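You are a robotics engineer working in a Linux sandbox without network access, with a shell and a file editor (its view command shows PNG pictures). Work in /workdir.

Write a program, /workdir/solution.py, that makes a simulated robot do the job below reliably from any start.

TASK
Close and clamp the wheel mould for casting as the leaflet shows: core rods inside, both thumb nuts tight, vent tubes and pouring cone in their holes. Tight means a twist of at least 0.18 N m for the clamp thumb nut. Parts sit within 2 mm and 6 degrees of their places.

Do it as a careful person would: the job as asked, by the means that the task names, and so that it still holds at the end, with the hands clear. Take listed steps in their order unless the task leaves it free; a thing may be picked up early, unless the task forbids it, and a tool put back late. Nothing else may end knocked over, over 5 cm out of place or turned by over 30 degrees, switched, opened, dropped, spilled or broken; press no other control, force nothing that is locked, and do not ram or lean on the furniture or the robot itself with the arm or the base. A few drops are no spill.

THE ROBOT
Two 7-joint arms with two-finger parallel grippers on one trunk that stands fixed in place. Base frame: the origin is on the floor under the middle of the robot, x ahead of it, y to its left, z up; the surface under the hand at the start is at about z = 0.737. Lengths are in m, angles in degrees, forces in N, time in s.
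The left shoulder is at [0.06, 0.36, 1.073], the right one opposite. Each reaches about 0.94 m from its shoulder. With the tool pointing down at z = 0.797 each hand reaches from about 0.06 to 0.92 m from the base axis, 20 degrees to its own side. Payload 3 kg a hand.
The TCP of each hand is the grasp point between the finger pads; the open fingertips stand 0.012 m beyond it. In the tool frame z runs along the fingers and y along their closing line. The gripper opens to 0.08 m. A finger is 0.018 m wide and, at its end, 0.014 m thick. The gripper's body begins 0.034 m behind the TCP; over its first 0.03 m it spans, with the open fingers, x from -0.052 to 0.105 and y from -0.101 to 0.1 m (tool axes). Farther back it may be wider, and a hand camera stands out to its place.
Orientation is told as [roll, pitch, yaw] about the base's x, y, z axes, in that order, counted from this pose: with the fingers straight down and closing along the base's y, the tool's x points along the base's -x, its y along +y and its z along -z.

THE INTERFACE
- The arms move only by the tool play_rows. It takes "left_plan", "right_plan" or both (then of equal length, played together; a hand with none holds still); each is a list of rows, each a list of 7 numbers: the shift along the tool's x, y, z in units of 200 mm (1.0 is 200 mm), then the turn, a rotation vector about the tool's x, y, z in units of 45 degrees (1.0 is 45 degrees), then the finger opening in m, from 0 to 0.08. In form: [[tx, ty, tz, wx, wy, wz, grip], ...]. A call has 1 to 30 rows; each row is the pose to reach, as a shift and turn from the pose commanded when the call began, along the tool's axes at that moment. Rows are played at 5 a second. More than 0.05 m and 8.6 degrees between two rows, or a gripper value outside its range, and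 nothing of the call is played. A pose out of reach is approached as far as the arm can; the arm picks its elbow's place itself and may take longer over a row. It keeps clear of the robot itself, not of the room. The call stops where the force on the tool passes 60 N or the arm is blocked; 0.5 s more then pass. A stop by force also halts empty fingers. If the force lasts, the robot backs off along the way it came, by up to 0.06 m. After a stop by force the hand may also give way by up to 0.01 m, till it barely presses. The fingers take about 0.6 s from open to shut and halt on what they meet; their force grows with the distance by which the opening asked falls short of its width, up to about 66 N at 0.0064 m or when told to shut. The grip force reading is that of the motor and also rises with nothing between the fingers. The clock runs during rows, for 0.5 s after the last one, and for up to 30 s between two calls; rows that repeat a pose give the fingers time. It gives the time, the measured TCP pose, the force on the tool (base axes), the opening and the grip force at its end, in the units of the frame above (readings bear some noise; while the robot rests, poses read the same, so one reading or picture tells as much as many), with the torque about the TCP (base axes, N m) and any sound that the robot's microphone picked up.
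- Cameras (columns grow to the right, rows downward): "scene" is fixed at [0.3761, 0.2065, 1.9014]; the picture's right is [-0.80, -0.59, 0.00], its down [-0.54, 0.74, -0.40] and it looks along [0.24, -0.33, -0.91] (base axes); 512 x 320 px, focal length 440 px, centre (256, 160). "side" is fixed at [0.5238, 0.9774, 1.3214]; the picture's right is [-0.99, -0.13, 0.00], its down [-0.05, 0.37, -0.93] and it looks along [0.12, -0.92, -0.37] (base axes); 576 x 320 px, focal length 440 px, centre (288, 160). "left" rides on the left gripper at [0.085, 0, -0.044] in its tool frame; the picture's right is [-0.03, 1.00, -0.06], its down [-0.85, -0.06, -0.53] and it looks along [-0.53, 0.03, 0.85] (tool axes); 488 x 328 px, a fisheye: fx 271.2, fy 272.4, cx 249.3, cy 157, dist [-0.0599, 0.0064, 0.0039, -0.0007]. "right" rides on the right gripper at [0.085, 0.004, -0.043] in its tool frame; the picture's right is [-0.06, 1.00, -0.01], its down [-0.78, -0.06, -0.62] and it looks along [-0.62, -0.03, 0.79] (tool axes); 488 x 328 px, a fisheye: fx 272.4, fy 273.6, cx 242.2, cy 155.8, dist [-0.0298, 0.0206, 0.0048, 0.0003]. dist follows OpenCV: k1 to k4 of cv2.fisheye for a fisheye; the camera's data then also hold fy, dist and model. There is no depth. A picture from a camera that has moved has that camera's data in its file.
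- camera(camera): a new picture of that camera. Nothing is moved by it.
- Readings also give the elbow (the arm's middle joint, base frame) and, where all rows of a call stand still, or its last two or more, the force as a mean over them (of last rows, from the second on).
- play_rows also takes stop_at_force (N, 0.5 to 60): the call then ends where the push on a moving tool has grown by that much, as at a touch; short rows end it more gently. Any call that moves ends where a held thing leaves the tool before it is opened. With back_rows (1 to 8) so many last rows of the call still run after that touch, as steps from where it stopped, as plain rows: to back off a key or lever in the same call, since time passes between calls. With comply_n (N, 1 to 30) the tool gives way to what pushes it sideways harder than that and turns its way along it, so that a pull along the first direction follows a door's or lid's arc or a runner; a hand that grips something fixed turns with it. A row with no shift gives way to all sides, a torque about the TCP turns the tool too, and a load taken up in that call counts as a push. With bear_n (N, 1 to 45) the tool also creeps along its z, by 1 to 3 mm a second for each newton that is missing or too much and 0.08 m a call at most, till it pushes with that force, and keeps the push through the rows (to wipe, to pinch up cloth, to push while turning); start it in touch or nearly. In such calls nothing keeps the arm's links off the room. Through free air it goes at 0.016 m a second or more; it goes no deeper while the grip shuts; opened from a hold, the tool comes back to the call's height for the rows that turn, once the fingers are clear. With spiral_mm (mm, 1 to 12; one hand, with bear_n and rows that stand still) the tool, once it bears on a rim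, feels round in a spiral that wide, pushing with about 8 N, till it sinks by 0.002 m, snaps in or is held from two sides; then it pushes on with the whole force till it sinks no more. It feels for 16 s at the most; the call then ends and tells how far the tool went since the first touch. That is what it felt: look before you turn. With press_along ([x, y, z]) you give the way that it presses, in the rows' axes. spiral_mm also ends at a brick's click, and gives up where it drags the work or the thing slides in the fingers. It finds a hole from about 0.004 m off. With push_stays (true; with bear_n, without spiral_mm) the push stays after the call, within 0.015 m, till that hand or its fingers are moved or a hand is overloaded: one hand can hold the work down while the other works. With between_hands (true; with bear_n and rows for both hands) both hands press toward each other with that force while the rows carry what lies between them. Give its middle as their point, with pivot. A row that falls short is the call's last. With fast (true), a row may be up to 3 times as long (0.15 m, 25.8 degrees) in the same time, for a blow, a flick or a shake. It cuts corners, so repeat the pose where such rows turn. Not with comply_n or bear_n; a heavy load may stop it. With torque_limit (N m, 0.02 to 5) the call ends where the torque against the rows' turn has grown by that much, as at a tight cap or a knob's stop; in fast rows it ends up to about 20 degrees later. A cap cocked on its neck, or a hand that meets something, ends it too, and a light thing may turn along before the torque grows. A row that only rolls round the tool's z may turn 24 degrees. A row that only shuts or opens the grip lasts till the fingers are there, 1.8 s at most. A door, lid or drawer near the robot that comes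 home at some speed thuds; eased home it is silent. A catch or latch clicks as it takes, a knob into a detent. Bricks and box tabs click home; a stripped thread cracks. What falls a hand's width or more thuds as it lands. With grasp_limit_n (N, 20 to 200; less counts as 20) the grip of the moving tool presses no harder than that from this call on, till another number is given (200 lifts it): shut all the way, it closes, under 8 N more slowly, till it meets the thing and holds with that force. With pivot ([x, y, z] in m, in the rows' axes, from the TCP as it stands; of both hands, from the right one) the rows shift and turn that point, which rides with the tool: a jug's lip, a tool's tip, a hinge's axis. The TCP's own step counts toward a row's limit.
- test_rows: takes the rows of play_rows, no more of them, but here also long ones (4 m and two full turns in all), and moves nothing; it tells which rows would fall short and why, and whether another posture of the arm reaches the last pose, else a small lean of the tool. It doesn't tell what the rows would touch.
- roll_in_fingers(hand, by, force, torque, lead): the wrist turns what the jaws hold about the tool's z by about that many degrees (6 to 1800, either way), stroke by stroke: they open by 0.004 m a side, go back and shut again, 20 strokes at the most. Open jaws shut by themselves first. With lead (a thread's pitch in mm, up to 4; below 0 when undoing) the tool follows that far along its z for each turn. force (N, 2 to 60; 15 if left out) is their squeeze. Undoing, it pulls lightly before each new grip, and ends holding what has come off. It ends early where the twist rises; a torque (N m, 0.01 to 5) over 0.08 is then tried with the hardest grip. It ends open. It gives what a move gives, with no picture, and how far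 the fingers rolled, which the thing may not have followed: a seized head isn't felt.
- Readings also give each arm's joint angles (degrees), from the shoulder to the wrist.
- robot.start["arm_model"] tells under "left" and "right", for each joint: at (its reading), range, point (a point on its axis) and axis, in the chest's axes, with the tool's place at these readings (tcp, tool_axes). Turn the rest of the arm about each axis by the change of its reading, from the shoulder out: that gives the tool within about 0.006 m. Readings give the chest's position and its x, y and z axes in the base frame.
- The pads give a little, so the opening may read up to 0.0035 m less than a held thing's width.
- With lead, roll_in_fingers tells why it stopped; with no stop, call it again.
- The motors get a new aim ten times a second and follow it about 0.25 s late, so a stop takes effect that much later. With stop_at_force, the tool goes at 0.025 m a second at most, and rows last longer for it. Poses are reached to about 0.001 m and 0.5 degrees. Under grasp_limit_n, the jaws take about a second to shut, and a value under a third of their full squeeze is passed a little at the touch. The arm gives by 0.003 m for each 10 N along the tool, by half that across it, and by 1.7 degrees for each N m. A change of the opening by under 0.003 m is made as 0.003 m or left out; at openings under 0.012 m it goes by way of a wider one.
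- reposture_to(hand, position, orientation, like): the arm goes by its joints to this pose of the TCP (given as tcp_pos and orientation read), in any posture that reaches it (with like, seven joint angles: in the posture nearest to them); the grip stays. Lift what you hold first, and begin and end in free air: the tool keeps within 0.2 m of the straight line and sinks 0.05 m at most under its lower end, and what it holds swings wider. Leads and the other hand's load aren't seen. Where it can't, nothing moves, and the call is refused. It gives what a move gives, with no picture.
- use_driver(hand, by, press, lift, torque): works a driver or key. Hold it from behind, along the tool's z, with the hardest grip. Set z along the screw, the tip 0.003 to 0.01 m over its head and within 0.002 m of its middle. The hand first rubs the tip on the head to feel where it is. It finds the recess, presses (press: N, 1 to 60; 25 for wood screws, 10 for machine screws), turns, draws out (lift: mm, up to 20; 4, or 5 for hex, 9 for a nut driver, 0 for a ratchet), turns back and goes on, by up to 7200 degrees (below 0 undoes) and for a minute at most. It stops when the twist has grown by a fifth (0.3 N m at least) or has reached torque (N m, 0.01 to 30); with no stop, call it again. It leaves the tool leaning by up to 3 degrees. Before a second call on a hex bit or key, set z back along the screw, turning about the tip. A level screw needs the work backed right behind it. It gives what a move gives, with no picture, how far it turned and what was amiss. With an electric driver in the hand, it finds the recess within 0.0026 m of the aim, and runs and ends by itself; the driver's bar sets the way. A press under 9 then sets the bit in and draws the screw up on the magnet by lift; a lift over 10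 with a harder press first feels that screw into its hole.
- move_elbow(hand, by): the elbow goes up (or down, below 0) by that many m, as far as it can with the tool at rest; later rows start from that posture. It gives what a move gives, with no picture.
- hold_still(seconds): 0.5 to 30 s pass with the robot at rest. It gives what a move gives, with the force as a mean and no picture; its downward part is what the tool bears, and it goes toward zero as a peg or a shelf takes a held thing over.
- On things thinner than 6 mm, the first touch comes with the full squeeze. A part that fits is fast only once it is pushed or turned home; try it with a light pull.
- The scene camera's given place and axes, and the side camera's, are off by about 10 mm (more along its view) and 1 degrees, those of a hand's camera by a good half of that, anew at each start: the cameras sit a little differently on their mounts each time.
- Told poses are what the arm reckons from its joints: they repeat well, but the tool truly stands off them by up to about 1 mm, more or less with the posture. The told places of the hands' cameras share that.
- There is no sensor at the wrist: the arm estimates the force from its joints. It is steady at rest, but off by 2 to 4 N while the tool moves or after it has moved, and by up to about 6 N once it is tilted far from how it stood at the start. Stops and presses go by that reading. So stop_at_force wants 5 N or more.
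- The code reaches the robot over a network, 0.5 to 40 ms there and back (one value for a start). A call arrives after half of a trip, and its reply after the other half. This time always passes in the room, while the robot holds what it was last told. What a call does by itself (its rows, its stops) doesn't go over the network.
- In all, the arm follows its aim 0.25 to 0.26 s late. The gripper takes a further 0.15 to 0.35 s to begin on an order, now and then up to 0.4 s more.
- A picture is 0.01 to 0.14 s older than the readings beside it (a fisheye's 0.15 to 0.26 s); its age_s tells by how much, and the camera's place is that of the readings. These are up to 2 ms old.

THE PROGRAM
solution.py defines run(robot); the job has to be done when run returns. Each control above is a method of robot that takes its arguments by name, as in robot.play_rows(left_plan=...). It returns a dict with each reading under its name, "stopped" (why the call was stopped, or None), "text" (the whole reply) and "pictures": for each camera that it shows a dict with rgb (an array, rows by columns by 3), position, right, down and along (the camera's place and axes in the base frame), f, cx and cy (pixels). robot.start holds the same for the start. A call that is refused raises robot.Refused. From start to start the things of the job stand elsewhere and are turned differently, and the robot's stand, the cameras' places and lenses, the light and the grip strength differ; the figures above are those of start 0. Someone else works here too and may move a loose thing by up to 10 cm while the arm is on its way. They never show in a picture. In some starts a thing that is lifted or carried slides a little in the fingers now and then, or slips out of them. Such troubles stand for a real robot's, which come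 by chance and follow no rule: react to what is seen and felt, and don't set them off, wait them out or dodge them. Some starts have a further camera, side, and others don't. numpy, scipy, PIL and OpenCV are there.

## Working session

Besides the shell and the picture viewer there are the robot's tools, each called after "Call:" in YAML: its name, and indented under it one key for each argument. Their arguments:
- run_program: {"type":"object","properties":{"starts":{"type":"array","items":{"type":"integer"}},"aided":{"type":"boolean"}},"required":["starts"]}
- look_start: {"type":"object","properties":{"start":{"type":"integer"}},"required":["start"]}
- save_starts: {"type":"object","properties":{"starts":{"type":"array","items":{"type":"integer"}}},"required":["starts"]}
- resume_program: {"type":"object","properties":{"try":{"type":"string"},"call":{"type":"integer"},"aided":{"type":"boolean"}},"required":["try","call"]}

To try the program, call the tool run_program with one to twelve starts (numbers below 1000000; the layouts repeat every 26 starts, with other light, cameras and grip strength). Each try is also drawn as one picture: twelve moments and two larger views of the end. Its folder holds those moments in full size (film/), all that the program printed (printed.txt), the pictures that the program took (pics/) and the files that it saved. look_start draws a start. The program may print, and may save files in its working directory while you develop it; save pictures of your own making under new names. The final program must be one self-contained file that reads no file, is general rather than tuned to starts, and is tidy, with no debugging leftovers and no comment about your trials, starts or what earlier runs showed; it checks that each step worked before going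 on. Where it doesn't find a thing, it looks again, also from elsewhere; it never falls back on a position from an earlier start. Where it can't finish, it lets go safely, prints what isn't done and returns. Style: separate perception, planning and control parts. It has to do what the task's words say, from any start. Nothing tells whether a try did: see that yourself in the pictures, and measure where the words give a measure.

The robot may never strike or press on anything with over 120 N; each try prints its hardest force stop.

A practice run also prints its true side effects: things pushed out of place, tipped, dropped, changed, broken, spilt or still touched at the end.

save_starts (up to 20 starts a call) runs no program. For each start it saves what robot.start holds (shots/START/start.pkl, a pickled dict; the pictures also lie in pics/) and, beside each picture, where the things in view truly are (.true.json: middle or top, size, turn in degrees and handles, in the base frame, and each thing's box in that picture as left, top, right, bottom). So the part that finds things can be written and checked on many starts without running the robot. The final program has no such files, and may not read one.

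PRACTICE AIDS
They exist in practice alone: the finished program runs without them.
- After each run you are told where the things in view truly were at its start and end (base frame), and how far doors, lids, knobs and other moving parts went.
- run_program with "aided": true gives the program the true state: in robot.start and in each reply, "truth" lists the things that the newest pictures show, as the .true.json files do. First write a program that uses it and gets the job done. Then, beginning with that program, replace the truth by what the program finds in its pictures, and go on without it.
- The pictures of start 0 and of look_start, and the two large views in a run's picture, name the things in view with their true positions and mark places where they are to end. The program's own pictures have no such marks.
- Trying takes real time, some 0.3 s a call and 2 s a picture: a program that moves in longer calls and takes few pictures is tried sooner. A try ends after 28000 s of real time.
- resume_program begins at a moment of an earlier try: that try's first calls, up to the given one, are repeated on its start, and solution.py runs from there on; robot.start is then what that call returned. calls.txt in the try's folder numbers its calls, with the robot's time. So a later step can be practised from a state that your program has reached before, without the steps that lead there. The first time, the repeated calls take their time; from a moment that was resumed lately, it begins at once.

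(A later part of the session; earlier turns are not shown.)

```bash
cd /workdir && cat src/55_hand.py
```

```text
class Search:
    """Where a hole may lie against where it was seen. A camera judges less well along x, the way it looks."""

    def __init__(self):
        self.places = grid(np.eye(4), 3 * MM, 3 * MM, 0.1 * MM)
        self.chance = (1 + ((self.places / [0.9 * MM, 0.55 * MM, 1]) ** 2).sum(2)) ** -3

    def best(self):
        return self.places.reshape(-1, 3)[cv2.GaussianBlur(self.chance, (0, 0), 2.2).argmax()]

    def missed(self, place):
        distance = np.linalg.norm((self.places - place)[..., :2], axis=2)
        self.chance *= 1 - 0.75 * np.exp(-(distance / (0.38 * MM)) ** 4)


def least_rise(idle, loaded):
    """How far the latest torque readings surely lie over the idle ones, given their noise."""
    return max(np.mean(loaded[-count:]) - np.mean(idle) - 0.1 * np.sqrt(1 / count + 1 / len(idle))
               for count in range(1, min(len(loaded), 12) + 1))


class Hand(Arm):
    """An arm that knows the scene and handles its parts. The load is told in the tool's frame."""

    THREAD_LEAD = 1.0 * MM / 360
    PECKS = 24
    CALIBRATION = ((30, 0, 160, 0, 0), (40, 0, 95, 0, 0), (60, 0, 105, 0, 25), (0, 0, 100, 0, -20),
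                   (0, -20, 95, -30, 0), (0, 30, 95, 90, 0), (-20, 10, 95, 155, 0))

    def __init__(self, robot, side, readings, scene):
        super().__init__(robot, side, readings)
        self.scene, self.load, self.grip = scene, None, None

    def call(self, control, **arguments):
        reply = super().call(control, **arguments)
        if self.load and not self.opening and ("left the tool" in reply["text"] or not self.holds()):
            load, self.load = self.load, None
            raise Setback(f"the {load.shape.name} slipped out of the fingers")
        return reply

    def holds(self):
        return -4 * MM < self.gap - self.grip.width < 1.5 * MM and self.gap > 1.5 * MM

    def level(self, *tools):
        """The height at which the hand and its load pass over everything."""
        points = np.vstack([HAND_CORNERS, 0.014 * UP] + ([self.load.skin()] if self.load else []))
        return self.scene.top() + 0.012 - min((points @ tool[2, :3]).min() for tool in tools)

    def over(self, tool):
        return self.reach.nearest(at_height(tool, max(tool[2, 3], self.level(tool))))

    def go(self, tool):
        self.travel(tool, self.level(self.aim, tool))

    def view_from(self, tool):
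        self.go(self.over(tool))
        return self.look()

    def park(self):
        """Wait in line with the mat's end, as near to the robot as the arm folds easily."""
        mat = self.scene.mat.pose
        place = transform(mat, (0, 0.38 * self.reach.outward, 0.24))
        place += mat[:3, 0] * (0.45 - place[0]) / mat[0, 0]
        if np.linalg.norm(place - self.aim[:3, 3]) > 0.04:
            self.raise_elbow()
            self.go(tool_pose(place, 0))

    def calibrate(self, bed, size_doubt):
        """Look at the bed from many sides, to learn how the camera sits."""
        views, inward, self.mount.pose = [], -self.reach.outward, self.told_mounts[0]
        for ahead, aside, height, yaw, lean in self.CALIBRATION:
            place = bed.origin + np.array([ahead, aside * inward, height]) * MM
            views.append(self.view_from(tool_pose(place, yaw * inward, lean)))
            calibrate(bed, views, 30, (8, 6, 4, 3, 2, 2), size_doubt)
        share = calibrate(bed, views, 0, (2, 2, 2), size_doubt)
        note(self.side, 'calibrated', round(share, 2), bed.origin / MM, bed.size / MM, err(bed))
        if share < 0.5:
            raise Setback(f"the {self.side} camera does not show the bed clearly")

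    def measure_mould(self, tool):
        """Find the mould anew, as it slides easily, from over the pose in which the hand will work on it."""
        scene, views = self.scene, []
        for height, span in ((0.03, 14), (0.0, 0)):
            views.append(self.view_from(shifted(self.over(tool), height * UP)))
            share = fit(scene.mould, views, scene.things(), spread(5, 0.4, 0.02, 4), span, (8, 5, 3, 2, 2))
        if share < 0.4:
            raise Setback("the mould is not where it was")
        for part in scene.mould:
            if not part.shape.round:
                fit([part], views, scene.things(), spread(0.3, 0.1, 0.02, 0.3), 0, (2, 2))
        note('  mould', round(share, 2), *[(p.shape.name[:4], err(p)) for p in scene.mould if not p.shape.round])
        return views

    def locate(self, part, grip):
        """Look at a loose part from two places, side by side over it."""
        tool, start = self.over(part.pose @ grip.hold), part.pose
        views = [self.view_from(shifted(tool, aside * tool[:3, 1])) for aside in (0.045, -0.045)]
        share = fit([part], views, self.scene.things(), doubt_of(part, 3), 8)
        note('  located', round(share, 2), err(part), (part.origin - start[:3, 3]) / MM)
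        if share < 0.4 or apart(part.pose, start) > 0.012:
            raise Setback(f"the {part.shape.name} is not where it was")
        return views

    def close_on(self, part, force):
        self.set_opening(0, grasp_limit_n=force)
        if not self.holds():
            raise Mishap(f"the fingers missed the {part.shape.name}")

    def reach_in(self, tool, way_out, beyond=0.0):
        """Go straight in to a pose. Going `beyond` it sets the fingertips on what a part lies on."""
        length = (self.aim - tool)[:3, 3] @ way_out
        left = self.advance(-(length + beyond) * way_out, stride=(2 if beyond else 4) * MM)
        note('  reached', round(left / MM, 1), self.reading('contact_force'))
        if left > (beyond + 2.5 * MM if beyond else MM):
            raise Mishap(f"the {self.side} hand touched something on its way in")
        self.move(self.aim)

    def grasp(self, part, grip):
        """Close the fingers on a part, looking at it again and again on the way there."""
        views, things, self.grip = self.locate(part, grip), self.scene.things(), grip
        way_out = part.pose[:3, :3] @ grip.way_out
        clear = (((part.skin() - (part.pose @ grip.hold)[:3, 3]) @ way_out).max() + 0.022) * way_out
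        self.set_opening(grip.opening)
        self.go(shifted(part.pose @ grip.hold, clear))
        views.append(self.look())
        fit([part], views, things, doubt_of(part, 1), 0, (3, 2, 2))
        note('  hover', round(support([part], views[-1:], things), 2), err(part))
        if support([part], views[-1:], things) < 0.3:
            raise Setback(f"the {part.shape.name} is not where it was")
        tool = part.pose @ grip.hold
        self.settle(shifted(tool, clear), tool[:3, 3] + clear, 0.4 * MM, 0.4)
        self.reach_in(tool, way_out, 4 * MM * is_side_grip(grip))
        fit([part], views + [self.look()], things, doubt_of(part, 1), 0, (2, 2))
        self.close_on(part, 20 if part.shape in RUBBER else 40)
        note('  gripped', err(part), round(self.gap / MM, 1), round(grip.width / MM, 1), self.reading('gripper_force'), self.reading('contact_force'))
        self.load = part.at(inverse(self.pose) @ part.pose)
        if part.shape in RUBBER:
            self.load.squash = min(self.gap / grip.width, 1.0)

    def take(self, move):
        """Grip a loose part and lift it."""
        move.part.pose = move.start
        self.grasp(move.part, move.grip)
        self.scene.loose.remove(move.part)
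        self.rise(0.02, 4 * MM)

    def present(self):
        """Hold the load upright from the side, midway between the arms. Tells the part and the hand's body."""
        place, inward = (0.56, 0, self.scene.floor), -90 * self.reach.outward
        self.go(self.over(tool_pose(place, inward)))
        self.go(self.over(upright(place, inward) @ inverse(self.load.pose)))
        body = Shape("hand", HAND_BODY + finger_blocks(self.gap))
        return self.load.at(self.pose @ self.load.pose), Part(body, self.pose, MM)

    def take_over(self, giver, grip):
        """Take from above what the other hand holds from the side, with the fingers crosswise to its own."""
        part, body = giver.present()
        part.pose = part.pose @ upright((0, 0, 0), 90 * giver.reach.outward)
        part.held = True
        self.scene.fixtures.append(body)
        try:
            self.grasp(part, grip)
        except Setback:
            self.let_go()
            self.park()
            raise
        finally:
            self.scene.fixtures.remove(body)
        giver.let_go(-0.08 * giver.aim[:3, 2])
        giver.park()

    def slide(self, move):
        """Slide a part along with the shut fingers. Where they come down on it, they bear on it."""
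        shift = (move.goal - move.start)[:3, 3]
        self.locate(move.part, move.grip)
        self.grip = move.grip
        self.set_opening(0)
        self.go(shifted(move.part.pose @ move.grip.hold, 0.025 * UP))
        if self.advance(-0.025 * UP):
            self.move(shifted(self.aim, -2.5 * MM * UP), rest=2)
        note('  slide', shift / MM, self.reading('contact_force'))
        self.advance(shift + 4 * MM * unit(shift), 20.0, 3 * MM)
        note('  slid', self.reading('contact_force'), err(move.part.at(move.goal)))
        self.let_go(-4 * MM * unit(shift))

    def check_load(self):
        """See how the load lies in the fingers. Tells the view."""
        load, view, things = self.load, self.look(), self.scene.things()
        part = fit_held(load.at(view.tool @ load.pose), view, things)
        note('  in hand', round(support([part], [view], things), 2), (inverse(load.pose) @ inverse(view.tool) @ part.pose)[:3, 3] / MM, rotation_vector((inverse(load.pose) @ inverse(view.tool) @ part.pose)[:3, :3]), err(part), round(self.gap / MM, 1), 'mould', round(support(self.scene.mould, [view], things + [part]), 2))
        load.pose = inverse(view.tool) @ part.pose
        return view

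    def press(self, seat):
        """Lower the load toward its seat till it goes no farther. Tells how far over the seat it stands."""
        height = np.inf
        for force in (7.0, 10.0, 10.0, 10.0):
            self.advance(((seat @ inverse(self.load.pose) - self.aim)[2, 3] - 0.01) * UP, force)
            before, height = height, (self.pose @ self.load.pose - seat)[2, 3]
            note('    down', (self.pose @ self.load.pose - seat)[:3, 3] / MM, self.reading('contact_force'))
            if before - height < 0.7 * MM or height < 0.7 * MM or self.load.shape is NUT:
                break
        return height

    def insert(self, seat, depth):
        """Put the load into a seat that it enters `depth` higher, by lifting it and trying beside each miss."""
        scene, search, load = self.scene, Search(), self.load
        clear = (depth + (4 if load.shape.round else 3) * MM) * UP
        self.go(shifted(seat @ inverse(load.pose), clear + 0.012 * UP))
        for _ in range(self.PECKS):
            view = self.check_load()
            if have_moved(scene.mould, view, [*scene.things(*scene.mould), load.at(view.tool @ load.pose)]):
                raise Setback("the mould is not where it was")
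            tool = seat @ inverse(load.pose)
            axes = rotation(self.reach.angles(tool)[2] * UP)
            above = shifted(tool, clear + axes @ search.best())
            self.move(shifted(above, 5 * MM * UP), above, stride=4 * MM, rest=1)
            self.settle(above, seat[:3, 3] + clear, 0.2 * MM, 0.6 if load.shape.round else 0.15)
            note('   peck', _, search.best()[:2] / MM, ((self.pose @ self.load.pose - seat)[:3, 3] @ axes)[:2] / MM, 'depth', round(depth / MM, 1))
            start = self.pose
            if self.press(seat) < (4.5 if load.shape.round else 2.2) * MM:
                return
            for pose in (start, self.pose):
                search.missed((pose @ load.pose - seat)[:3, 3] @ axes)
            self.move(at_height(self.aim, max(above[2, 3], self.aim[2, 3] + 3 * MM)), stride=4 * MM, rest=3)
        raise Setback(f"the {load.shape.name} would not go in")

    def let_go(self, back=None):
        """Open the fingers, draw back if that is asked, and lift the hand. Tells where the load was left."""
        load, self.load = self.load, None
        part = load and Part(load.shape, self.pose @ load.pose, load.size)
        if self.grip:
            self.set_opening(self.grip.opening)
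        if back is not None:
            self.move(shifted(self.aim, back), stride=0.01)
        self.rise(max(self.level(self.aim) - self.aim[2, 3], 0.005))
        self.opening, self.grip = 0.08, None
        return part

    def set_down(self, spot):
        """Put the load down on the mat, in the pose of a spot."""
        spot = shifted(spot, (self.scene.floor - self.load.at(spot).skin()[:, 2].min()) * UP)
        self.go(shifted(spot @ inverse(self.load.pose), 0.015 * UP))
        if not is_side_grip(self.grip):
            self.check_load()
        self.move(shifted(spot @ inverse(self.load.pose), 0.008 * UP), rest=1)
        self.press(spot)
        self.scene.loose.append(self.let_go())

    def roll(self, by, lead=0.0, **options):
        """Turn the tool clockwise about its own axis, sinking by `lead` for each degree."""
        turns = np.linspace(0, by, int(abs(by) / 22) + 2)[1:]
        return self.play([self.aim @ upright(lead * turn * UP, turn) for turn in turns], **options)

    def start_nut(self):
        """Give the held nut a first turn on its stud. One that then sits beside it would fall, so it is taken back."""
        stroke = np.clip(self.reach.wrist_turn(self.aim) + 90, 0, 60)
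        self.roll(stroke, self.THREAD_LEAD, torque_limit=0.4)
        view = self.look()
        if off_stud(self.load.at(view.tool @ self.load.pose), self.scene.mould, view, self.scene.things()) > 2.2 * MM:
            self.roll(-stroke - 45, self.THREAD_LEAD)
            self.rise(0.01, 2 * MM)
            raise Setback("the thumb nut is not on its stud")

    def screw(self, nut, turn):
        """Turn a free-running nut that lies between the fingers, stroke by stroke. The fingers end open."""
        while turn > 10:
            if self.opening:
                self.roll(self.reach.wrist_turn(self.aim) - 90)
                self.close_on(nut, 30)
            stroke = np.clip(self.reach.wrist_turn(self.aim) + 90, 0, turn)
            free = self.roll(stroke, self.THREAD_LEAD, torque_limit=0.4)
            note('    stroke', round(stroke), free, self.reading('wrist_torque')[2], self.reading('contact_force'), true_of(nut)['foot_top_z'])
            self.set_opening(self.grip.opening)
            turn = turn - stroke if free else 0

    def straddle(self, part, grip):
        """Bring the open fingers round a part of the mould."""
        self.grip = grip
        self.set_opening(grip.opening)
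        self.go(shifted(part.pose @ grip.hold, 0.025 * UP))
        self.reach_in(part.pose @ grip.hold, UP)

    def tighten(self, nut, twist):
        """Turn a nut in short strokes till it surely resists with a twist, and then a little more.

        Weak fingers ride over the corners of a tight nut, so each third of the stroke is judged by itself,
        and late strokes take the nut at other angles.
        """
        idle, thirds, signs = [], ([], [], []), 0
        for stroke in range(36):
            idle.append(self.reading("wrist_torque")[2])
            self.close_on(nut, 200)
            for count, loaded in enumerate(thirds, 1):
                self.roll(20, self.THREAD_LEAD / 2)
                loaded.append(self.reading("wrist_torque")[2])
                firm = loaded[-1] - np.mean(idle) > 2.5 * twist
                if firm:
                    break
            note('    tight', np.array(idle[-2:]), np.array([t[-1] for t in thirds[:count]]), signs, self.reading('gripper_force'), true_of(nut)['yaw'], true_of(nut)['foot_top_z'], true_of(self.scene.bed)['yaw'], self.reading('contact_force'))
            self.set_opening(self.grip.opening)
            idle.append(self.reading("wrist_torque")[2])
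            signs += sum((firm, any(least_rise(idle, loaded) > twist for loaded in thirds[:count])))
            if signs >= 3:
                return
            self.roll(-20 * count - 0.75 * (stroke > 15))
        raise Setback("a thumb nut does not get tight")
```

```bash
cd /workdir && cat src/60_job.py
```

```text
# ======================================================================================================
# The job
# ======================================================================================================

# A step of the leaflet: the part, the part that takes it, the place of its foot there, and the level where it enters.
Step = namedtuple("Step", "shape host seat entry")
CLOSING = [Step(PINK_HALF, BED, (0, 0, BED_FLOOR), FENCE_TOP),
           *[Step(ROD, PINK_HALF, (*sign * CORE[:2], CORE_FLOOR), HUB_HEIGHT) for sign in BOTH],
           Step(BLUE_HALF, PINK_HALF, (0, 0, HALF_HEIGHT), CORE_FLOOR + ROD.height),
           Step(PLATE, BED, (0, 0, BED_FLOOR + 2 * HALF_HEIGHT), STUD_TOP),
           *[Step(NUT, BED, (*sign * STUD[:2], STUD_TOP - 1), STUD_TOP) for sign in BOTH]]
VENTING = [*[Step(TUBE, BLUE_HALF, (*sign * VENT[:2], VENT_FLOOR), HALF_HEIGHT + PLATE_HEIGHT) for sign in BOTH],
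           Step(CONE, BLUE_HALF, (0, 0, VENT_FLOOR), HALF_HEIGHT + PLATE_HEIGHT)]

# Rounds of views for each hand: how far ahead of the mat's middle, how far out, and turned how far outward.
ROUNDS = (((-0.08, 0.08, 0), (0.08, 0.06, -90), (0.05, 0.27, -90), (-0.08, 0.27, 0)),
          ((-0.19, 0.05, -20), (0.02, 0.02, -160), (0.0, 0.17, 45), (-0.04, 0.24, -140), (-0.17, 0.33, 20)),
          ((-0.13, 0.0, -70), (0.04, 0.0, -30), (0.08, 0.15, -150), (-0.13, 0.17, 50), (-0.02, 0.38, -60)))
TABLE_HEIGHT = 0.737
TIGHT = 0.18


class Job:
    """The tasks in their order. After a setback the hands are freed and everything is looked at again."""

    SETBACKS_A_TASK = 7

    def __init__(self, robot):
        self.robot, readings = robot, dict(robot.start)
        self.scene = Scene(Mat(upright((0.65, 0, TABLE_HEIGHT + 0.008)), 0.15, 0.35))
        self.hands = {side: Hand(robot, side, readings, self.scene) for side in ("left", "right")}
        self.reaches = {side: hand.reach for side, hand in self.hands.items()}
        self.other_rounds = itertools.cycle(ROUNDS[1:])
        self.placed, self.done, self.setbacks = {}, set(), Counter()
        self.tasks = {(self.free_hands,): "free the hands", (self.find_work,): "find the clamp bed",
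                      (self.survey,): "find the parts"}
        for step in CLOSING + VENTING:
            self.tasks[self.fit_part, step] = f"fit the {step.shape.name}"
            if step.shape is NUT:
                self.tasks[self.run_down, step] = "run the thumb nut down"
            if step is CLOSING[-1]:
                self.tasks[(self.clamp,)] = "tighten both thumb nuts"
        self.tasks[(self.inspect,)] = "check the finished mould"

    def use(self, side):
        """One hand, with the other out of its way."""
        for hand in self.hands.values():
            if hand.side != side:
                hand.park()
        return self.hands[side]

    def sides_by_distance(self, point):
        return sorted(self.hands, key=lambda side: np.linalg.norm(point - self.reaches[side].shoulder))

    def free_hands(self):
        """Lift the hands clear, and put down what one of them still holds."""
        for hand in sorted(self.hands.values(), key=lambda each: bool(each.load)):
            if hand.load:
                self.use(hand.side).set_down(plan_put_down(hand.load, hand.grip, hand.reach, self.scene))
            elif hand.grip:
                hand.let_go()

    def find_work(self):
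        """Find the mat and the bed, and calibrate both hands on the bed so that they agree there."""
        scene, picture = self.scene, self.robot.camera(camera="scene")["pictures"]["scene"]
        views = [View(picture, Mount(told_pose(picture)), np.eye(4))] + [hand.look() for hand in self.hands.values()]
        scene.mould, mat = [], find_mat(views, scene.mat.pose)
        scene.mat = mat or scene.mat
        for side, aside in (("left", 0.0), ("right", -0.12), ("left", 0.12)):
            view = self.use(side).view_from(tool_pose(transform(scene.mat.pose, (-0.07, aside, 0.18)), 0))
            bed = mat and find_bed(view, mat)
            if bed:
                break
        else:
            raise Setback("the clamp bed is not to be seen")
        scene.mould, (near, far) = [bed], self.sides_by_distance(bed.origin)
        self.use(near).calibrate(bed, 0.03)
        scene.mat = mat._replace(pose=at_height(mat.pose, bed.origin[2]))
        second, twin = self.use(far), bed.at(bed.pose)
        second.calibrate(twin, 1e-5)
        second.offset = bed.origin - twin.origin
        second.aim = shifted(second.aim, second.offset)

    def look_round(self, poses):
        """Views of the mat, each hand taking those of its own half."""
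        views = []
        for side, (ahead, out, yaw) in itertools.product(self.hands, poses):
            outward = self.reaches[side].outward
            pose = self.scene.mat.pose @ tool_pose((ahead, out * outward, 0.176), yaw * outward)
            views.append(self.use(side).view_from(pose))
        return views

    def survey(self):
        """Look over the whole mat, and from elsewhere too if something is missing or a task keeps failing."""
        wanted = [step.shape for step in CLOSING + VENTING if step not in self.placed]
        views = self.look_round(ROUNDS[0])
        if any(self.setbacks[task] > 1 for task in self.pending()) or self.scene.update(views, wanted):
            if BED in self.scene.update(views + self.look_round(next(self.other_rounds)), wanted):
                raise Setback("the mould is not to be seen")

    def fetch(self, step):
        """Take a step's part in a grip that suits its seat. Tells the hand and the seat's pose."""
        scene = self.scene
        host = scene.fitted(step.host)[0]
        for _ in range(8):
            parts = [part for part in scene.loose if part.shape is step.shape]
            if not parts:
                raise Setback(f"the {step.shape.name} is not to be seen")
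            kind, move = plan_step(parts, scene.seat(step), self.reaches, scene)
            note('=====', step.shape.name, move.part.shape.name, kind, move.side, round(move.cost, 1), 'handover' if move.pickup else self.reaches[move.side].angles(move.start @ move.grip.hold).round(), self.reaches[move.side].angles(move.goal @ move.grip.hold).round())
            hand, seat = self.use(move.side), inverse(host.pose) @ move.goal
            if kind == "slide":
                hand.slide(move)
                self.survey()
                continue
            if kind == "fit":
                self.check_inserts(hand.measure_mould(move.goal @ move.grip.hold))
            if move.pickup:
                self.use(move.pickup.side).take(move.pickup)
                hand.take_over(self.hands[move.pickup.side], move.grip)
            else:
                hand.take(move)
            if kind == "fit":
                return hand, host.pose @ seat
            hand.set_down(move.goal)
        raise Setback(f"the {step.shape.name} cannot be taken")

    def accept(self, step, part, views):
        """Count a part to the mould if the views show it in its seat. Tells whether they do."""
        if is_there(part, views, self.scene.mould):
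            self.scene.mould.append(part)
            self.placed[step], self.scene.mishaps = part, 0
        return step in self.placed

    def strike_out(self, step):
        """Take back a step whose part is found missing."""
        self.scene.mould.remove(self.placed.pop(step))
        self.done -= {(self.fit_part, step), (self.run_down, step)}
        raise Setback(f"the {step.shape.name} is not in its place")

    def check_inserts(self, views):
        """See that the rods, the tubes and the cone still stand in their holes, as far as nothing covers them."""
        things = self.scene.things()
        for step, part in self.placed.items():
            if part.shape in INSERTS and sum(map(len, outlines([part], views, things))) > 50:
                if not is_there(part, views, things):
                    self.strike_out(step)

    def fit_part(self, step):
        """Put a part into its seat, unless it has got there already, and see that it is there."""
        scene = self.scene
        part = Part(step.shape, scene.seat(step), scene.bed.size)
        for loose in scene.loose:
            if loose.shape is step.shape and np.linalg.norm(loose.middle - part.middle) < 3 * MM:
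                hand = self.use(self.sides_by_distance(part.origin)[0])
                if self.accept(step, part, hand.measure_mould(tool_pose(part.origin, 0))):
                    scene.loose.remove(loose)
                    return
        hand, part.pose = self.fetch(step)
        hand.insert(part.pose, (step.entry - step.seat[2]) * part.size)
        if step.shape is NUT:
            hand.start_nut()
            hand.screw(part, 660)
            part.pose = at_height(part.pose, (hand.pose @ hand.load.pose)[2, 3])
        hand.let_go()
        views = [hand.view_from(hand.aim)]
        fit([*scene.mould, part], views, [*scene.things(), part], spread(5, 0.1, 0.02, 4), 14, (8, 5, 3, 2, 2))
        if not self.accept(step, part, views):
            raise Setback(f"the {step.shape.name} is not in its place")

    def run_down(self, step):
        """Run a nut down to just over the plate."""
        scene, nut = self.scene, self.placed[step]
        hand = self.use("left" if nut.origin[1] > scene.bed.origin[1] else "right")
        nut.pose = upright(nut.origin, hand.reach.easy_yaw(nut.origin))
        grip = grip_on(nut, 0, MARGINS[0])
        for _ in range(3):
            views = hand.measure_mould(nut.pose @ grip.hold)
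            nut.pose = at_height(frame(nut.pose[:3, :3], scene.seat(step)[:3, 3]), nut.origin[2])
            share = fit([nut], views, scene.things(), spread(FIXED, 3, FIXED, FIXED), 8)
            play = nut.origin[2] - scene.fitted(PLATE)[0].to_base(PLATE_HEIGHT * UP)[2]
            note('  nut over plate', round(share, 2), round(play / MM, 2), err(nut), true_of(nut)['foot_top_z'])
            if share < 0.35:
                self.strike_out(step)
            if play < 2.1 * MM:
                return
            hand.straddle(nut, grip)
            hand.screw(nut, (play - 1.5 * MM) / hand.THREAD_LEAD)
            nut.pose = at_height(nut.pose, (hand.pose @ inverse(grip.hold))[2, 3])
            hand.let_go()
        raise Setback("a thumb nut does not run down")

    def clamp(self):
        """Tighten the nuts by turns, each while the other hand holds the far end of the plate."""
        scene = self.scene
        plate = scene.fitted(PLATE)[0]
        for side, other_side in 2 * [("right", "left"), ("left", "right")]:
            worker, helper = self.hands[side], self.use(other_side)
            nut = max(scene.fitted(NUT), key=lambda part: part.origin[1] * worker.reach.outward)
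            plate.pose = max(guises(PLATE, plate.pose), key=lambda pose: pose[:3, 0] @ (nut.origin - plate.origin))
            helper.measure_mould(tool_pose(plate.origin, bearing(plate.pose[:3, 0])))
            helper.straddle(plate, grip_on(plate, 30, 2 * MARGINS[0], -68))
            helper.close_on(plate, 40)
            nut.pose = upright(nut.origin, bearing(-plate.pose[:3, 0]) + 30)
            note('===== tighten', side, err(nut), round(helper.gap / MM, 1))
            worker.straddle(nut, grip_on(nut, 0, MARGINS[0]))
            worker.tighten(nut, TIGHT)
            worker.let_go()
            worker.park()
            helper.let_go()

    def inspect(self):
        bed = self.scene.bed
        hand = self.use(self.sides_by_distance(bed.origin)[0])
        self.check_inserts(hand.measure_mould(tool_pose(bed.origin - (0.02, 0, 0), 0)))

    def pending(self):
        return [task for task in self.tasks if task not in self.done]

    def attempt(self, action, *arguments):
        """Do something, and tell whether it worked."""
        try:
            action(*arguments)
        except (Setback, self.robot.Refused) as setback:
            print(f"Setback: {setback}.")
            note('SETBACK', setback)
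            self.scene.mishaps += isinstance(setback, Mishap)
            return False
        return True

    def work(self):
        """Do the tasks, till all are done or one has failed too often."""
        while self.pending() and max(self.setbacks.values(), default=0) < self.SETBACKS_A_TASK:
            task = self.pending()[0]
            if self.attempt(*task):
                self.done.add(task)
            else:
                self.setbacks[task] += 1
                self.done -= {(self.free_hands,), (self.survey,)}

    def withdraw(self):
        """Let go of everything and take both hands away."""
        if any(self.attempt(self.free_hands) for _ in range(3)):
            self.done.add((self.free_hands,))
        for hand in self.hands.values():
            self.attempt(hand.park)


def run(robot):
    job = Job(robot)
    try:
        job.work()
    finally:
        job.withdraw()
    left = [job.tasks[task] for task in job.pending()]
    print(f"Not done: {', '.join(left)}." if left else "The mould is closed and clamped, with its tubes and cone in.")
```

```bash
cd /workdir && cat src/10_shapes.py
```

```text
"""Close and clamp the wheel mould as its leaflet shows.

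The order is: pink half, core rods, blue half, pressure plate, thumb nuts, vent tubes, pouring cone.
The file has five parts: shapes, perception, planning, control and the job.
Lengths are in metres and angles in degrees, except in the parts' shapes, which are in millimetres.
"""
import functools
import itertools
from collections import Counter, namedtuple

import cv2
import numpy as np
from numpy.linalg import inv as inverse
from scipy import ndimage
from scipy.spatial import KDTree
from scipy.spatial.transform import Rotation

# ======================================================================================================
# Shapes: frames, and what the parts look like
# ======================================================================================================

MM = 0.001
UP = np.array([0.0, 0.0, 1.0])
FINGERS_DOWN = np.diag([-1.0, 1.0, -1.0])


class Setback(Exception):
    """A step did not work out, but may be tried again."""


class Mishap(Setback):
    """A grip came to nothing."""


def unit(vector):
    return np.asarray(vector, float) / np.maximum(np.linalg.norm(vector, axis=-1, keepdims=True), 1e-12)


def rotation(vector):
    return Rotation.from_rotvec(vector, degrees=True).as_matrix()


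def rotation_vector(matrix):
    return Rotation.from_matrix(matrix).as_rotvec(degrees=True)


def frame(axes, origin):
    pose = np.eye(4)
    pose[:3, :3], pose[:3, 3] = axes, origin
    return pose


def upright(origin, yaw=0.0):
    return frame(rotation(yaw * UP), origin)


def transform(pose, points):
    return np.asarray(points) @ pose[:3, :3].T + pose[:3, 3]


def shifted(pose, shift):
    return frame(pose[:3, :3], pose[:3, 3] + shift)


def at_height(pose, z):
    return shifted(pose, (z - pose[2, 3]) * UP)


def apart(pose, other):
    return np.linalg.norm(pose[:3, 3] - other[:3, 3])


def turned(pose, vector, pivot):
    turn = rotation(vector)
    return frame(turn @ pose[:3, :3], pivot + turn @ (pose[:3, 3] - pivot))


def bearing(vector):
    return np.degrees(np.arctan2(vector[1], vector[0]))


def heading(yaw):
    return np.array([np.cos(np.radians(yaw)), np.sin(np.radians(yaw)), 0.0])


def wrapped(angle, period=360.0):
    return (angle + period / 2) % period - period / 2


def swing(start, end):
    """The smallest turn that takes one direction into another."""
    axis = np.cross(start, end)
    return unit(axis) * np.degrees(np.arctan2(np.linalg.norm(axis), np.dot(start, end)))


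def tilt_of(pose):
    return np.linalg.norm(swing(UP, pose[:3, 2]))


# How the colour changes from outside an outline to inside it. A crease may go either way.
CREASE = np.zeros(3)
DARK, PALE, GREY = unit([-1, -1, -1]), unit([1, 0, 0]), unit([1, -0.4, -0.3])
PINK, BLUE, RED = unit([1, -1, 0]), unit([-0.3, -0.7, 1]), unit([0.5, -1, 0])
BLACK, BRASS, WOOD = unit([0, -1, -1]), unit([0.3, 0, -1]), unit([1, 0, -1])


def edge_table(point, tangent, inward, tint):
    """Edge samples, one a row: place, direction, way into the surface, colour change."""
    return np.hstack(np.broadcast_arrays(point, tangent, inward, tint))


def straight_edge(start, end, inward, tint, step):
    count = max(2, int(np.linalg.norm(end - start) / step))
    share = np.linspace(0, 1, count + 2)[1:-1, None]
    return edge_table(start + share * (end - start), unit(end - start), inward, tint)


def spokes(radius, step):
    angle = np.linspace(0, 2 * np.pi, max(12, int(2 * np.pi * radius / step)), endpoint=False)
    return np.column_stack([np.cos(angle), np.sin(angle), np.zeros_like(angle)])


def slab_passage(start, run, low, high):
    """Where rays enter and leave the space between two planes."""
    run = np.where(np.abs(run) < 1e-9, 1e-9, run)
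    first, second = (low - start) / run, (high - start) / run
    return np.minimum(first, second), np.maximum(first, second)


class Block:
    """A box. Of a shiny one only the top's outline counts, as its sides mirror the mat."""

    def __init__(self, low, high, tint=None, shiny=False):
        self.low, self.high = np.array(low, float), np.array(high, float)
        self.tint, self.shiny = tint, shiny

    def edges(self, eye, step):
        if self.tint is None:
            return
        middle, half = (self.low + self.high) / 2, (self.high - self.low) / 2
        normals = [sign * np.eye(3)[axis] for axis in (2, 1, 0) for sign in (1, -1)]
        faces = [(normal, normal @ (eye - middle - normal * half) > 0) for normal in normals]
        for (first, first_seen), (second, second_seen) in itertools.combinations(faces, 2):
            if first @ second or not (first_seen or second_seen) or (self.shiny and first[2] < 1):
                continue
            centre, run = middle + (first + second) * half, (1 - np.abs(first + second)) * half
            tint = CREASE if first_seen and second_seen and not self.shiny else self.tint
            yield straight_edge(centre - run, centre + run, -second if first_seen else -first, tint, step)

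    def blocks(self, eye, points, grow):
        enter, leave = slab_passage(eye, points - eye, self.low - grow, self.high + grow)
        return np.minimum(leave.min(1), 1) > np.maximum(enter.max(1), 0)

    def distance(self, points):
        beyond = np.maximum(self.low - points, points - self.high)
        return np.linalg.norm(np.maximum(beyond, 0), axis=1) + np.minimum(beyond.max(1), 0)

    def skin(self, step):
        ticks = [np.linspace(low, high, int((high - low) / step) + 2) for low, high in zip(self.low, self.high)]
        points = np.stack(np.meshgrid(*ticks), -1).reshape(-1, 3)
        return points[self.distance(points) > -1e-6]


class Post:
    """A cylinder along z."""

    def __init__(self, x, y, bottom, top, radius, tint=None):
        self.foot, self.head = np.array([x, y, bottom], float), np.array([x, y, top], float)
        self.radius, self.tint = radius, tint

    def edges(self, eye, step):
        if self.tint is None:
            return
        away = (eye - self.foot)[:2]
        if np.linalg.norm(away) > self.radius:
            for sign in (1, -1):
                out = heading(bearing(away) + sign * np.degrees(np.arccos(self.radius / np.linalg.norm(away))))
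                yield straight_edge(self.foot + self.radius * out, self.head + self.radius * out, -out,
                                    self.tint, step)
        out = spokes(self.radius, step)
        for centre, normal in ((self.head, UP), (self.foot, -UP)):
            rim = centre + self.radius * out
            wall_seen = ((eye - rim) * out).sum(1) > 0
            if normal @ (eye - centre) > 0:
                yield edge_table(rim, np.cross(UP, out), -out, np.where(wall_seen[:, None], CREASE, self.tint))
            else:
                yield edge_table(rim, np.cross(UP, out), -normal, self.tint)[wall_seen]

    def blocks(self, eye, points, grow):
        run, away = points - eye, (eye - self.foot)[:2]
        enter, leave = slab_passage(eye[2], run[:, 2], self.foot[2] - grow, self.head[2] + grow)
        square, mixed = (run[:, :2] ** 2).sum(1) + 1e-9, run[:, :2] @ away
        root = np.sqrt(np.maximum(mixed ** 2 - square * (away @ away - (self.radius + grow) ** 2), 0))
        enter, leave = np.maximum(enter, (-mixed - root) / square), np.minimum(leave, (root - mixed) / square)
        return np.minimum(leave, 1) > np.maximum(enter, 0)

    def skin(self, step):
        levels = np.linspace(self.foot, self.head, int((self.head - self.foot)[2] / step) + 2)
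        return np.vstack([(levels[:, None] + self.radius * spokes(self.radius, step)).reshape(-1, 3), self.head])


class Hole:
    """The rim of a round hole in a level face."""

    def __init__(self, x, y, z, radius):
        self.centre, self.radius = np.array([x, y, z], float), radius

    def edges(self, eye, step):
        if eye[2] > self.centre[2]:
            out = spokes(self.radius, 0.7 * step)
            yield edge_table(self.centre + self.radius * out, np.cross(UP, out), -out, DARK)


class Funnel:
    """The two slanted outlines of a cone that widens upward from its apex."""

    def __init__(self, apex, slope, bottom, top):
        self.apex, self.slope, self.rises = apex * UP, slope, np.array([bottom, top]) - apex

    def edges(self, eye, step):
        away = eye - self.apex
        cosine = self.slope * away[2] / (np.linalg.norm(away[:2]) + 1e-9)
        for sign in BOTH if abs(cosine) < 1 else ():
            out = heading(bearing(away) + sign * np.degrees(np.arccos(cosine)))
            yield straight_edge(*(self.apex + rise * (UP + self.slope * out) for rise in self.rises), -out, PALE, step)


class Wall:
    """The outer (facing 1) or inner (facing -1) wall of the bed's dark fence."""

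    def __init__(self, half_length, half_width, bottom, top, facing):
        self.half, self.bottom, self.top, self.facing = np.array([half_length, half_width, 0]), bottom, top, facing

    def edges(self, eye, step):
        for side in map(heading, (0, 90, 180, 270)):
            centre, run, normal = side * self.half, np.cross(UP, side) * self.half, side * self.facing
            z, inward = (self.bottom, UP) if normal @ (eye - centre) > 0 else (self.top, -normal)
            yield straight_edge(centre - run + z * UP, centre + run + z * UP, inward, DARK, step)


def slab(half_length, half_width, height, tint, shiny=False):
    return Block((-half_length, -half_width, 0), (half_length, half_width, height), tint, shiny)


class Shape:
    """A kind of part at full size, with its origin in the middle of its foot and x along its length."""

    def __init__(self, name, solids, marks=()):
        self.name, self.solids, self.marks = name, list(solids), list(marks)
        self.round = isinstance(self.solids[0], Post)
        self.skin = np.vstack([solid.skin(4.0) for solid in self.solids])
        self.half_length, self.half_width, self.height = self.skin.max(0)
        self.slender = bool(self.half_length < 5)

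    def edges(self, eye, step):
        return np.vstack([table for item in self.solids + self.marks for table in item.edges(eye, step)])


BOTH = (1, -1)
BED_FLOOR, FENCE_TOP, STUD_TOP, RACK_FLOOR = 10.5, 15.3, 61.0, 2.0
HALF_HEIGHT, HUB_HEIGHT, CORE_FLOOR, VENT_FLOOR, PLATE_HEIGHT, STEM_RADIUS = 18.0, 12.4, 2.8, 8.3, 8.0, 3.95
STUD, CORE, VENT = np.array([66.0, 0, 0]), np.array([24.0, 0, 0]), np.array([27.0, 11.0, 0])

BED = Shape("clamp bed",
            [slab(84, 41.2, BED_FLOOR, PALE, shiny=True)]
            + [Block((x - 3.2, -34, 0), (x + 3.2, 34, FENCE_TOP)) for x in (53.7, -53.7)]
            + [Block((-57, y - 3.2, 0), (57, y + 3.2, FENCE_TOP)) for y in (30.7, -30.7)]
            + [Post(*(sign * STUD[:2]), BED_FLOOR, STUD_TOP, 2.95) for sign in BOTH],
            [Wall(56.95, 33.95, BED_FLOOR, FENCE_TOP, 1), Wall(50.5, 27.5, BED_FLOOR, FENCE_TOP, -1)])
PINK_HALF = Shape("pink mould half",
                  [slab(50, 27, HALF_HEIGHT, PINK)],
                  [Hole(*(sign * CORE[:2]), z, radius) for sign in BOTH
                   for z, radius in ((HALF_HEIGHT, 15.75), (HUB_HEIGHT, 3.25))])
BLUE_HALF = Shape("blue mould half",
                  [slab(50, 27, HALF_HEIGHT, BLUE)],
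                  [Hole(0, 0, HALF_HEIGHT, 4.25)] + [Hole(*(sign * VENT[:2]), HALF_HEIGHT, 2.75) for sign in BOTH])
PLATE = Shape("pressure plate",
              [slab(78, 24, PLATE_HEIGHT, PALE, shiny=True)],
              [Hole(0, 0, PLATE_HEIGHT, 5.25)]
              + [Hole(*(sign * place[:2]), PLATE_HEIGHT, radius) for sign in BOTH
                 for place, radius in ((VENT, 3.65), (STUD, 3.2))])
NUT = Shape("thumb nut", [Post(0, 0, 0, 14, 12.9, BLACK)], [Hole(0, 0, 14, 3.1)])
ROD = Shape("core rod", [Post(0, 0, 0, 30, 2.92, BRASS)])
TUBE = Shape("vent tube", [Post(0, 0, 0, 55, 2.42, RED)], [Hole(0, 0, 55, 1.5)])
CONE = Shape("pouring cone",
             [Post(0, 0, 36, 46, 17, PALE), Post(0, 0, 0, 20, STEM_RADIUS, GREY)]
             + [Post(0, 0, z, 36, 4 + (z - 19) * 13 / 17) for z in (20, 23, 26, 29, 32, 34)],
             [Hole(0, 0, 46, 15.5), Funnel(13.8, 13 / 17, 20, 36)])
RACK = Shape("wooden rack", [slab(87, 15, 12, WOOD)])
STAND = Shape("wooden stand", [slab(20, 20, 16, WOOD)], [Hole(0, 0, 16, 4.6)])
RUBBER, INSERTS, FIXTURES = (PINK_HALF, BLUE_HALF), (ROD, TUBE, CONE), (RACK, STAND)
```

```bash
cd /workdir && cat src/20_fit.py
```

```text
# ======================================================================================================
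# Perception: cameras, fitting shapes to pictures, and finding the parts
# ======================================================================================================

class Part:
    """One thing in the room: its shape, its pose, the metres to a millimetre of its shape, and any squash."""

    def __init__(self, shape, pose, size, squash=1.0):
        self.shape, self.pose, self.size, self.squash = shape, pose, size, squash
        self.held = False

    @property
    def origin(self):
        return self.pose[:3, 3]

    @property
    def middle(self):
        return self.to_base(self.shape.height / 2 * UP)

    @property
    def stands(self):
        return tilt_of(self.pose) < 1

    def to_base(self, points):
        return transform(self.pose, np.asarray(points) * [1, self.squash, 1] * self.size)

    def to_own(self, points):
        return transform(inverse(self.pose), points) / [1, self.squash, 1] / self.size

    def skin(self):
        return self.to_base(self.shape.skin)

    def at(self, pose):
        return Part(self.shape, pose, self.size, self.squash)

    def encloses(self, other):
        """Whether a good share of another part lies in this one's place."""
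        shape, points = self.shape, self.to_own(other.skin())
        height = BED_FLOOR if shape is BED else shape.height
        half = np.array([shape.half_length, shape.half_width, height / 2])
        return (np.abs(points - height / 2 * UP) < half + (0.5 if shape.round else -1)).all(1).mean() > 0.12

    def rules_out(self, other):
        """Whether this part leaves no room for another. Round ones sit in holes, in a fixture's only upright."""
        has_hole = self.shape is not other.shape and (self.shape not in FIXTURES or tilt_of(other.pose) < 25)
        return not (other.shape.round and has_hole) and self.encloses(other)

    def hides(self, eye, points, grow):
        eye, points = self.to_own(eye), self.to_own(points)
        return np.any([solid.blocks(eye, points, grow) for solid in self.shape.solids], axis=0)


def finger_blocks(gap):
    """The two fingers in the tool's frame, in millimetres."""
    sections = ((9.0, 0.0, 14.0, -7.0, 12.0), (9.5, 7.0, 22.0, -18.0, -7.0), (11.0, 11.0, 26.5, -45.0, -18.0))
    blocks = []
    for sign, (half_width, inner, outer, back, front) in itertools.product(BOTH, sections):
        near, far = sorted((sign * (gap / MM / 2 + inner), sign * (gap / MM / 2 + outer)))
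        blocks.append(Block((-half_width, near, back), (half_width, far, front)))
    return blocks


def told_pose(picture):
    axes = np.column_stack([picture["right"], picture["down"], picture["along"]])
    return frame(Rotation.from_matrix(axes).as_matrix(), picture["position"])


class Mount:
    """How a camera sits on what carries it. The pose starts as the told one and is corrected by calibration."""

    def __init__(self, pose):
        self.pose = pose


class View:
    """A picture, with the pose of the tool that carried the camera. A fixed camera has no fingers."""

    def __init__(self, picture, mount, tool, gap=None):
        self.image = picture["rgb"].astype(np.float32)
        self.mount, self.tool = mount, tool
        self.fingers = [] if gap is None else finger_blocks(gap)
        self.focal = np.array([picture["f"], picture.get("fy", picture["f"])])
        self.centre = np.array([picture["cx"], picture["cy"]])
        self.distortion = picture.get("dist")

    @property
    def camera(self):
        return self.tool @ self.mount.pose

    @property
    def eye(self):
        return self.camera[:3, 3]

    def project(self, points):
        local = transform(inverse(self.camera), points)
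        if self.distortion is None:
            gain = 1 / np.maximum(local[..., 2], 1e-6)
        else:
            radius = np.hypot(local[..., 0], local[..., 1]) + 1e-12
            angle = np.minimum(np.arctan2(radius, local[..., 2]), 1.6)
            gain = angle * np.polyval([*self.distortion[::-1], 1.0], angle ** 2) / radius
        return local[..., :2] * gain[..., None] * self.focal + self.centre

    def shows(self, points):
        """Which points lie inside the picture and not behind the fingers."""
        pixels = self.project(points)
        inside = (pixels > 4).all(1) & (pixels < np.array(self.image.shape[1::-1]) - 5).all(1)
        inside &= np.linalg.norm((pixels - self.centre) / self.focal, axis=1) < 0.95
        to_tool = inverse(self.tool)
        eye, local = transform(to_tool, self.eye) / MM, transform(to_tool, points) / MM
        for block in self.fingers:
            inside[inside] = ~block.blocks(eye, local[inside], 1.2)
        return inside


def sample(image, pixels, method=cv2.INTER_LINEAR):
    pixels = pixels.astype(np.float32)
    return cv2.remap(image, pixels[..., 0], pixels[..., 1], method, borderMode=cv2.BORDER_REPLICATE)


class Outline:
    """The edges of a part that a view should show, and where the picture has them."""

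    FAINT, CLEAR = 4.0, 16.0

    def __init__(self, part, view, others):
        self.view = view
        pixel = np.linalg.norm(part.middle - view.eye) / view.focal[0] / part.size
        self.slack = max(1.0, 0.35 / pixel)
        table = part.shape.edges(part.to_own(view.eye), pixel * (1.5 if part.shape.round else 3))
        points = part.to_base(table[:, :3])
        seen = view.shows(points) & ~part.hides(view.eye, points, -0.3)
        for other in others:
            if other is not part:
                seen &= ~other.hides(view.eye, points + 2 * MM * unit(view.eye - points), 0.8)
        table, self.points = table[seen], points[seen]
        self.pixels, self.tint = view.project(self.points), table[:, 9:]
        self.tinted = self.tint.any(1)
        slope = np.stack([view.project(self.points + 1e-6 * step) - self.pixels for step in np.eye(3)], 2) / 1e-6
        along, inward = (np.einsum("nij,nj->ni", slope, table[:, i:i + 3] @ part.pose[:3, :3].T) for i in (3, 6))
        across = unit(along)[:, ::-1] * [-1, 1]
        self.normal = across * np.where((across * inward).sum(1) < 0, -1, 1)[:, None]
        self.gradient = np.einsum("ni,nij->nj", self.normal, slope)

    def __len__(self):
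        return int(self.tinted.sum())

    def best_shift(self, span):
        """The shift in the picture that lays most of the outline on edges of the right colour change."""
        smooth = cv2.GaussianBlur(self.view.image, (0, 0), 1.3)
        shifts = np.array(list(itertools.product(np.arange(-span, span + 1, 1.5), repeat=2)))
        some = np.flatnonzero(self.tinted)[::len(self) // 200 + 1]
        pixels, rise = self.pixels[some, None] + shifts, 0
        for axis in (0, 1):
            change = sample(cv2.Sobel(smooth, cv2.CV_32F, 1 - axis, axis, scale=1 / 8), pixels)
            rise = rise + np.einsum("nsc,nc->ns", change, self.tint[some]) * self.normal[some, axis, None]
        score = np.tanh(np.maximum(rise, 0) / 5).sum(0) * (1 - 0.1 * (shifts ** 2).sum(1) / span ** 2)
        return shifts[score.argmax()]

    def trace(self, reach, shift=(0.0, 0.0)):
        """For each sample: how many pixels inward its edge lies, and how clear that edge is (0 to 1)."""
        steps = np.arange(-reach - 1.5, reach + 1.6, 0.5)
        line = (self.pixels + shift)[:, None] + steps[:, None] * self.normal[:, None]
        sideways = (self.normal[:, ::-1] * [-1, 1])[:, None]
        profile = np.mean([sample(self.view.image, line + k * sideways, cv2.INTER_CUBIC) for k in (-1, 0, 1)], 0)
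        change, places = profile[:, 3:] - profile[:, :-3], steps[3:] - 0.75
        size = np.linalg.norm(change, axis=2)
        fitting = np.where(self.tinted[:, None], 2 * np.einsum("nsc,nc->ns", change, self.tint), size * (reach < 3))
        strength = np.clip(fitting, 0, size)
        peak = (size[:, 1:-1] >= size[:, 2:]) & (size[:, 1:-1] > size[:, :-2])
        merit = peak * np.tanh(strength[:, 1:-1] / 30) * np.exp(-0.7 * (places[1:-1] / reach) ** 2)
        rows, best = np.arange(len(size)), merit.argmax(1) + 1
        before, top, after = (size[rows, best + k] for k in (-1, 0, 1))
        found = places[best] + np.clip(0.25 * (before - after) / np.minimum(before - 2 * top + after, -1e-6), -1, 1)
        # The bright side of an edge spreads a little into the dark one.
        contrast = change[rows, best].sum(1) / (np.abs(profile[rows, best] + profile[rows, best + 3]).sum(1) + 3)
        clarity = np.clip((strength[rows, best] - self.FAINT) / (self.CLEAR - self.FAINT), 0, 1)
        return found + 0.33 * contrast, clarity * (merit.max(1) > 0)

    def equations(self, reach, span):
        """Offsets in pixels and their robust weights."""
        reach, shift = reach * self.slack, self.best_shift(span) if span else np.zeros(2)
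        offset, clarity = self.trace(reach, shift)
        return offset + self.normal @ shift, clarity / (1 + (4 * offset / reach) ** 2) / (0.3 * reach) ** 2

    def motion_columns(self, pose):
        """How the samples move in the picture when the part shifts along and turns about a frame's axes."""
        lever = np.cross(self.points - pose[:3, 3], self.gradient)
        return np.hstack([self.gradient @ pose[:3, :3], np.radians(lever) @ pose[:3, :3]])

    def hits(self):
        offset, clarity = self.trace(2 * self.slack)
        return ((np.abs(offset) < self.slack) & (clarity > 0.15))[self.tinted]


def outlines(parts, views, others):
    every = (Outline(part, view, others) for part, view in itertools.product(parts, views))
    return [outline for outline in every if len(outline) >= 6]


def support(parts, views, others):
    """The share of the parts' outlines that the pictures bear out."""
    hits = np.concatenate([np.zeros(4)] + [outline.hits() for outline in outlines(parts, views, others)])
    return float(hits.mean())


def twist(step):
    return frame(rotation(step[3:]), step[:3])


FIXED = 0.003


def spread(across, up, tilt, yaw):
    """How far a part may be from where it is thought to be, in millimetres and degrees."""
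    return np.array([across * MM, across * MM, up * MM, tilt, tilt, yaw])


def doubt_of(part, doubt):
    """The spread of a loose part. One that stands keeps its level and stays upright."""
    if part.stands and not part.held:
        return spread(doubt, 0.2 + 0.1 * doubt, 0.05, FIXED if part.shape.round else doubt)
    return spread(doubt, doubt, 1.5 * doubt, 1.5 * doubt)


def fit(parts, views, others, doubt, span=0, reaches=(5, 3, 2, 2), about=None):
    """Move parts, as one body, onto their edges in the views, and tell how well they then fit.

    The doubt is told along and about the axes of the frame `about`. With a span, the outlines are first
    slid by up to that many pixels.
    """
    about = upright(parts[0].middle) if about is None else about
    starts, total = [inverse(about) @ part.pose for part in parts], np.zeros(6)
    for index, reach in enumerate(reaches):
        matrix, pull = np.diag(doubt ** -2.0), -total / doubt ** 2
        for outline in outlines(parts, views, others):
            offset, weight = outline.equations(reach, 0 if index else span)
            columns = outline.motion_columns(about)
            matrix, pull = matrix + columns.T @ (columns * weight[:, None]), pull + columns.T @ (weight * offset)
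        total += np.linalg.solve(matrix, pull)
        for part, start in zip(parts, starts):
            part.pose = about @ twist(total) @ start
    return support(parts, views, others)


def evidence(parts, views, others):
    """How many samples of the parts' outlines the pictures bear out, less half of those that they do not."""
    return sum(1.5 * hits.sum() - 0.5 * len(hits) for hits in map(Outline.hits, outlines(parts, views, others)))


def is_there(part, views, others):
    """Whether the views show a part where it is thought to be. The bright top of a round one may look too low."""
    seen, others = part.at(part.pose), [other for other in others if other is not part]
    share = fit([seen], views, others, spread(0.5, 3, 0.3, FIXED if part.shape.round else 0.5), 8)
    off, askew = seen.origin - part.origin, np.linalg.norm(rotation_vector((inverse(part.pose) @ seen.pose)[:3, :3]))
    note('  result', round(share, 2), off / MM, round(askew, 1), err(seen))
    low, high = (-7, 5) if part.shape.round else (-2.5, 2.5)
    return share > 0.48 and np.linalg.norm(off[:2]) < 2 * MM and low < off[2] / MM < high and askew < 4


def have_moved(parts, view, others):
    """Whether a view speaks against some parts being about where they are thought to be."""
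    seen = [part.at(part.pose) for part in parts]
    fit(seen, [view], seen + others, spread(0.3, 0.2, FIXED, FIXED), 0, (2,))
    return evidence(seen, [view], seen + others) < -25


def fit_held(part, view, others):
    """Where a held part lies, which may have slid down or tipped between the fingers.

    One view cannot tell how far off a round part is, so it counts as either slid or shifted, not both.
    """
    shape, pads = part.shape, frame(part.pose[:3, :3], transform(view.tool, 0.007 * UP))

    def guess(slide, tip, doubt):
        moved = part.at(shifted(turned(part.pose, tip * pads[:3, 1], pads[:3, 3]), -slide * MM * UP))
        fit([moved], [view], others, np.array(doubt) * spread(1, 1, 1, 1), 0, (5, 4, 3, 2, 2, 2), pads)
        return moved

    sliding = (FIXED, 1, 1, FIXED, FIXED, FIXED) if shape.round else (0.5, 1, 1.5, 0.3, 1, 1)
    tips = (0,) if shape.round else (0, 3, -3)
    guesses = [guess(slide, tip, sliding) for slide in range(-4, 12, 2) for tip in tips]
    best = max(guesses, key=lambda moved: evidence([moved], [view], others))
    if shape.round and abs(best.origin[2] - part.origin[2]) < 2.2 * MM:
        return guess(0, 0, (FIXED if shape.slender else 1, 1, FIXED, 0.05, 1 if shape is CONE else FIXED, FIXED))
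    return best


def off_stud(nut, mould, view, others):
    """How far a nut that was set on a stud is seen beside it. Either of them may have been pushed aside."""
    for parts, yaw in ((mould, 2), ([nut], FIXED)):
        fit(parts, [view], [*others, nut], spread(3, 0.2, FIXED, yaw), 9)
    note('  on stud', support(mould, [view], [*others, nut]), support([nut], [view], [*others, nut]), min((mould[0].to_base(sign * STUD) - nut.origin for sign in BOTH), key=lambda d: np.linalg.norm(d[:2])) @ view.tool[:3, :2] / MM, err(nut))
    return min(np.linalg.norm((mould[0].to_base(sign * STUD) - nut.origin)[:2]) for sign in BOTH)


def fit_at_any_range(part, view):
    """Fit a part that may look larger or smaller than expected, from several places along the line of sight."""
    guesses = [part.at(shifted(part.pose, share * (view.eye - part.origin))) for share in np.linspace(-0.12, 0.12, 7)]
    part.pose = max(guesses, key=lambda guess: fit([guess], [view], [], spread(10, 12, 0.02, 5), 30, (8, 5, 3, 2))).pose


def calibrate(bed, views, span, reaches, size_doubt):
    """Correct a hand camera's mount, with the bed's pose and the parts' size, from views of the bed.

    Each view may be shifted a little by itself, as the tool stands slightly off its told pose.
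    """
    if len(views) == 1:
        fit_at_any_range(bed, views[0])
    mount = views[0].mount
    doubt = np.hstack([spread(10, 12, 0.02, 5), spread(6, 8, 0.7, 0.7), size_doubt, [0.3 * MM] * 3 * len(views)])
    total = np.zeros(len(doubt))
    for index, reach in enumerate(reaches):
        matrix, pull = np.diag(doubt ** -2.0), -total / doubt ** 2
        for number, view in enumerate(views):
            own = slice(13 + 3 * number, 16 + 3 * number)
            for outline in outlines([bed.at(shifted(bed.pose, total[own]))], [view], []):
                offset, weight = outline.equations(reach, span if index == 0 and view is views[-1] else 0)
                columns = np.zeros((len(offset), len(doubt)))
                columns[:, :6] = outline.motion_columns(bed.pose)
                columns[:, 6:12] = -outline.motion_columns(view.camera)
                columns[:, 12] = ((outline.points - bed.origin) * outline.gradient).sum(1)
                columns[:, own] = outline.gradient
                matrix, pull = matrix + columns.T @ (columns * weight[:, None]), pull + columns.T @ (weight * offset)
        step = np.linalg.solve(matrix, pull)
        total += step
        bed.pose, mount.pose = bed.pose @ twist(step[:6]), mount.pose @ twist(step[6:12])
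        bed.size *= 1 + step[12]
    return support([bed], views, [])
```

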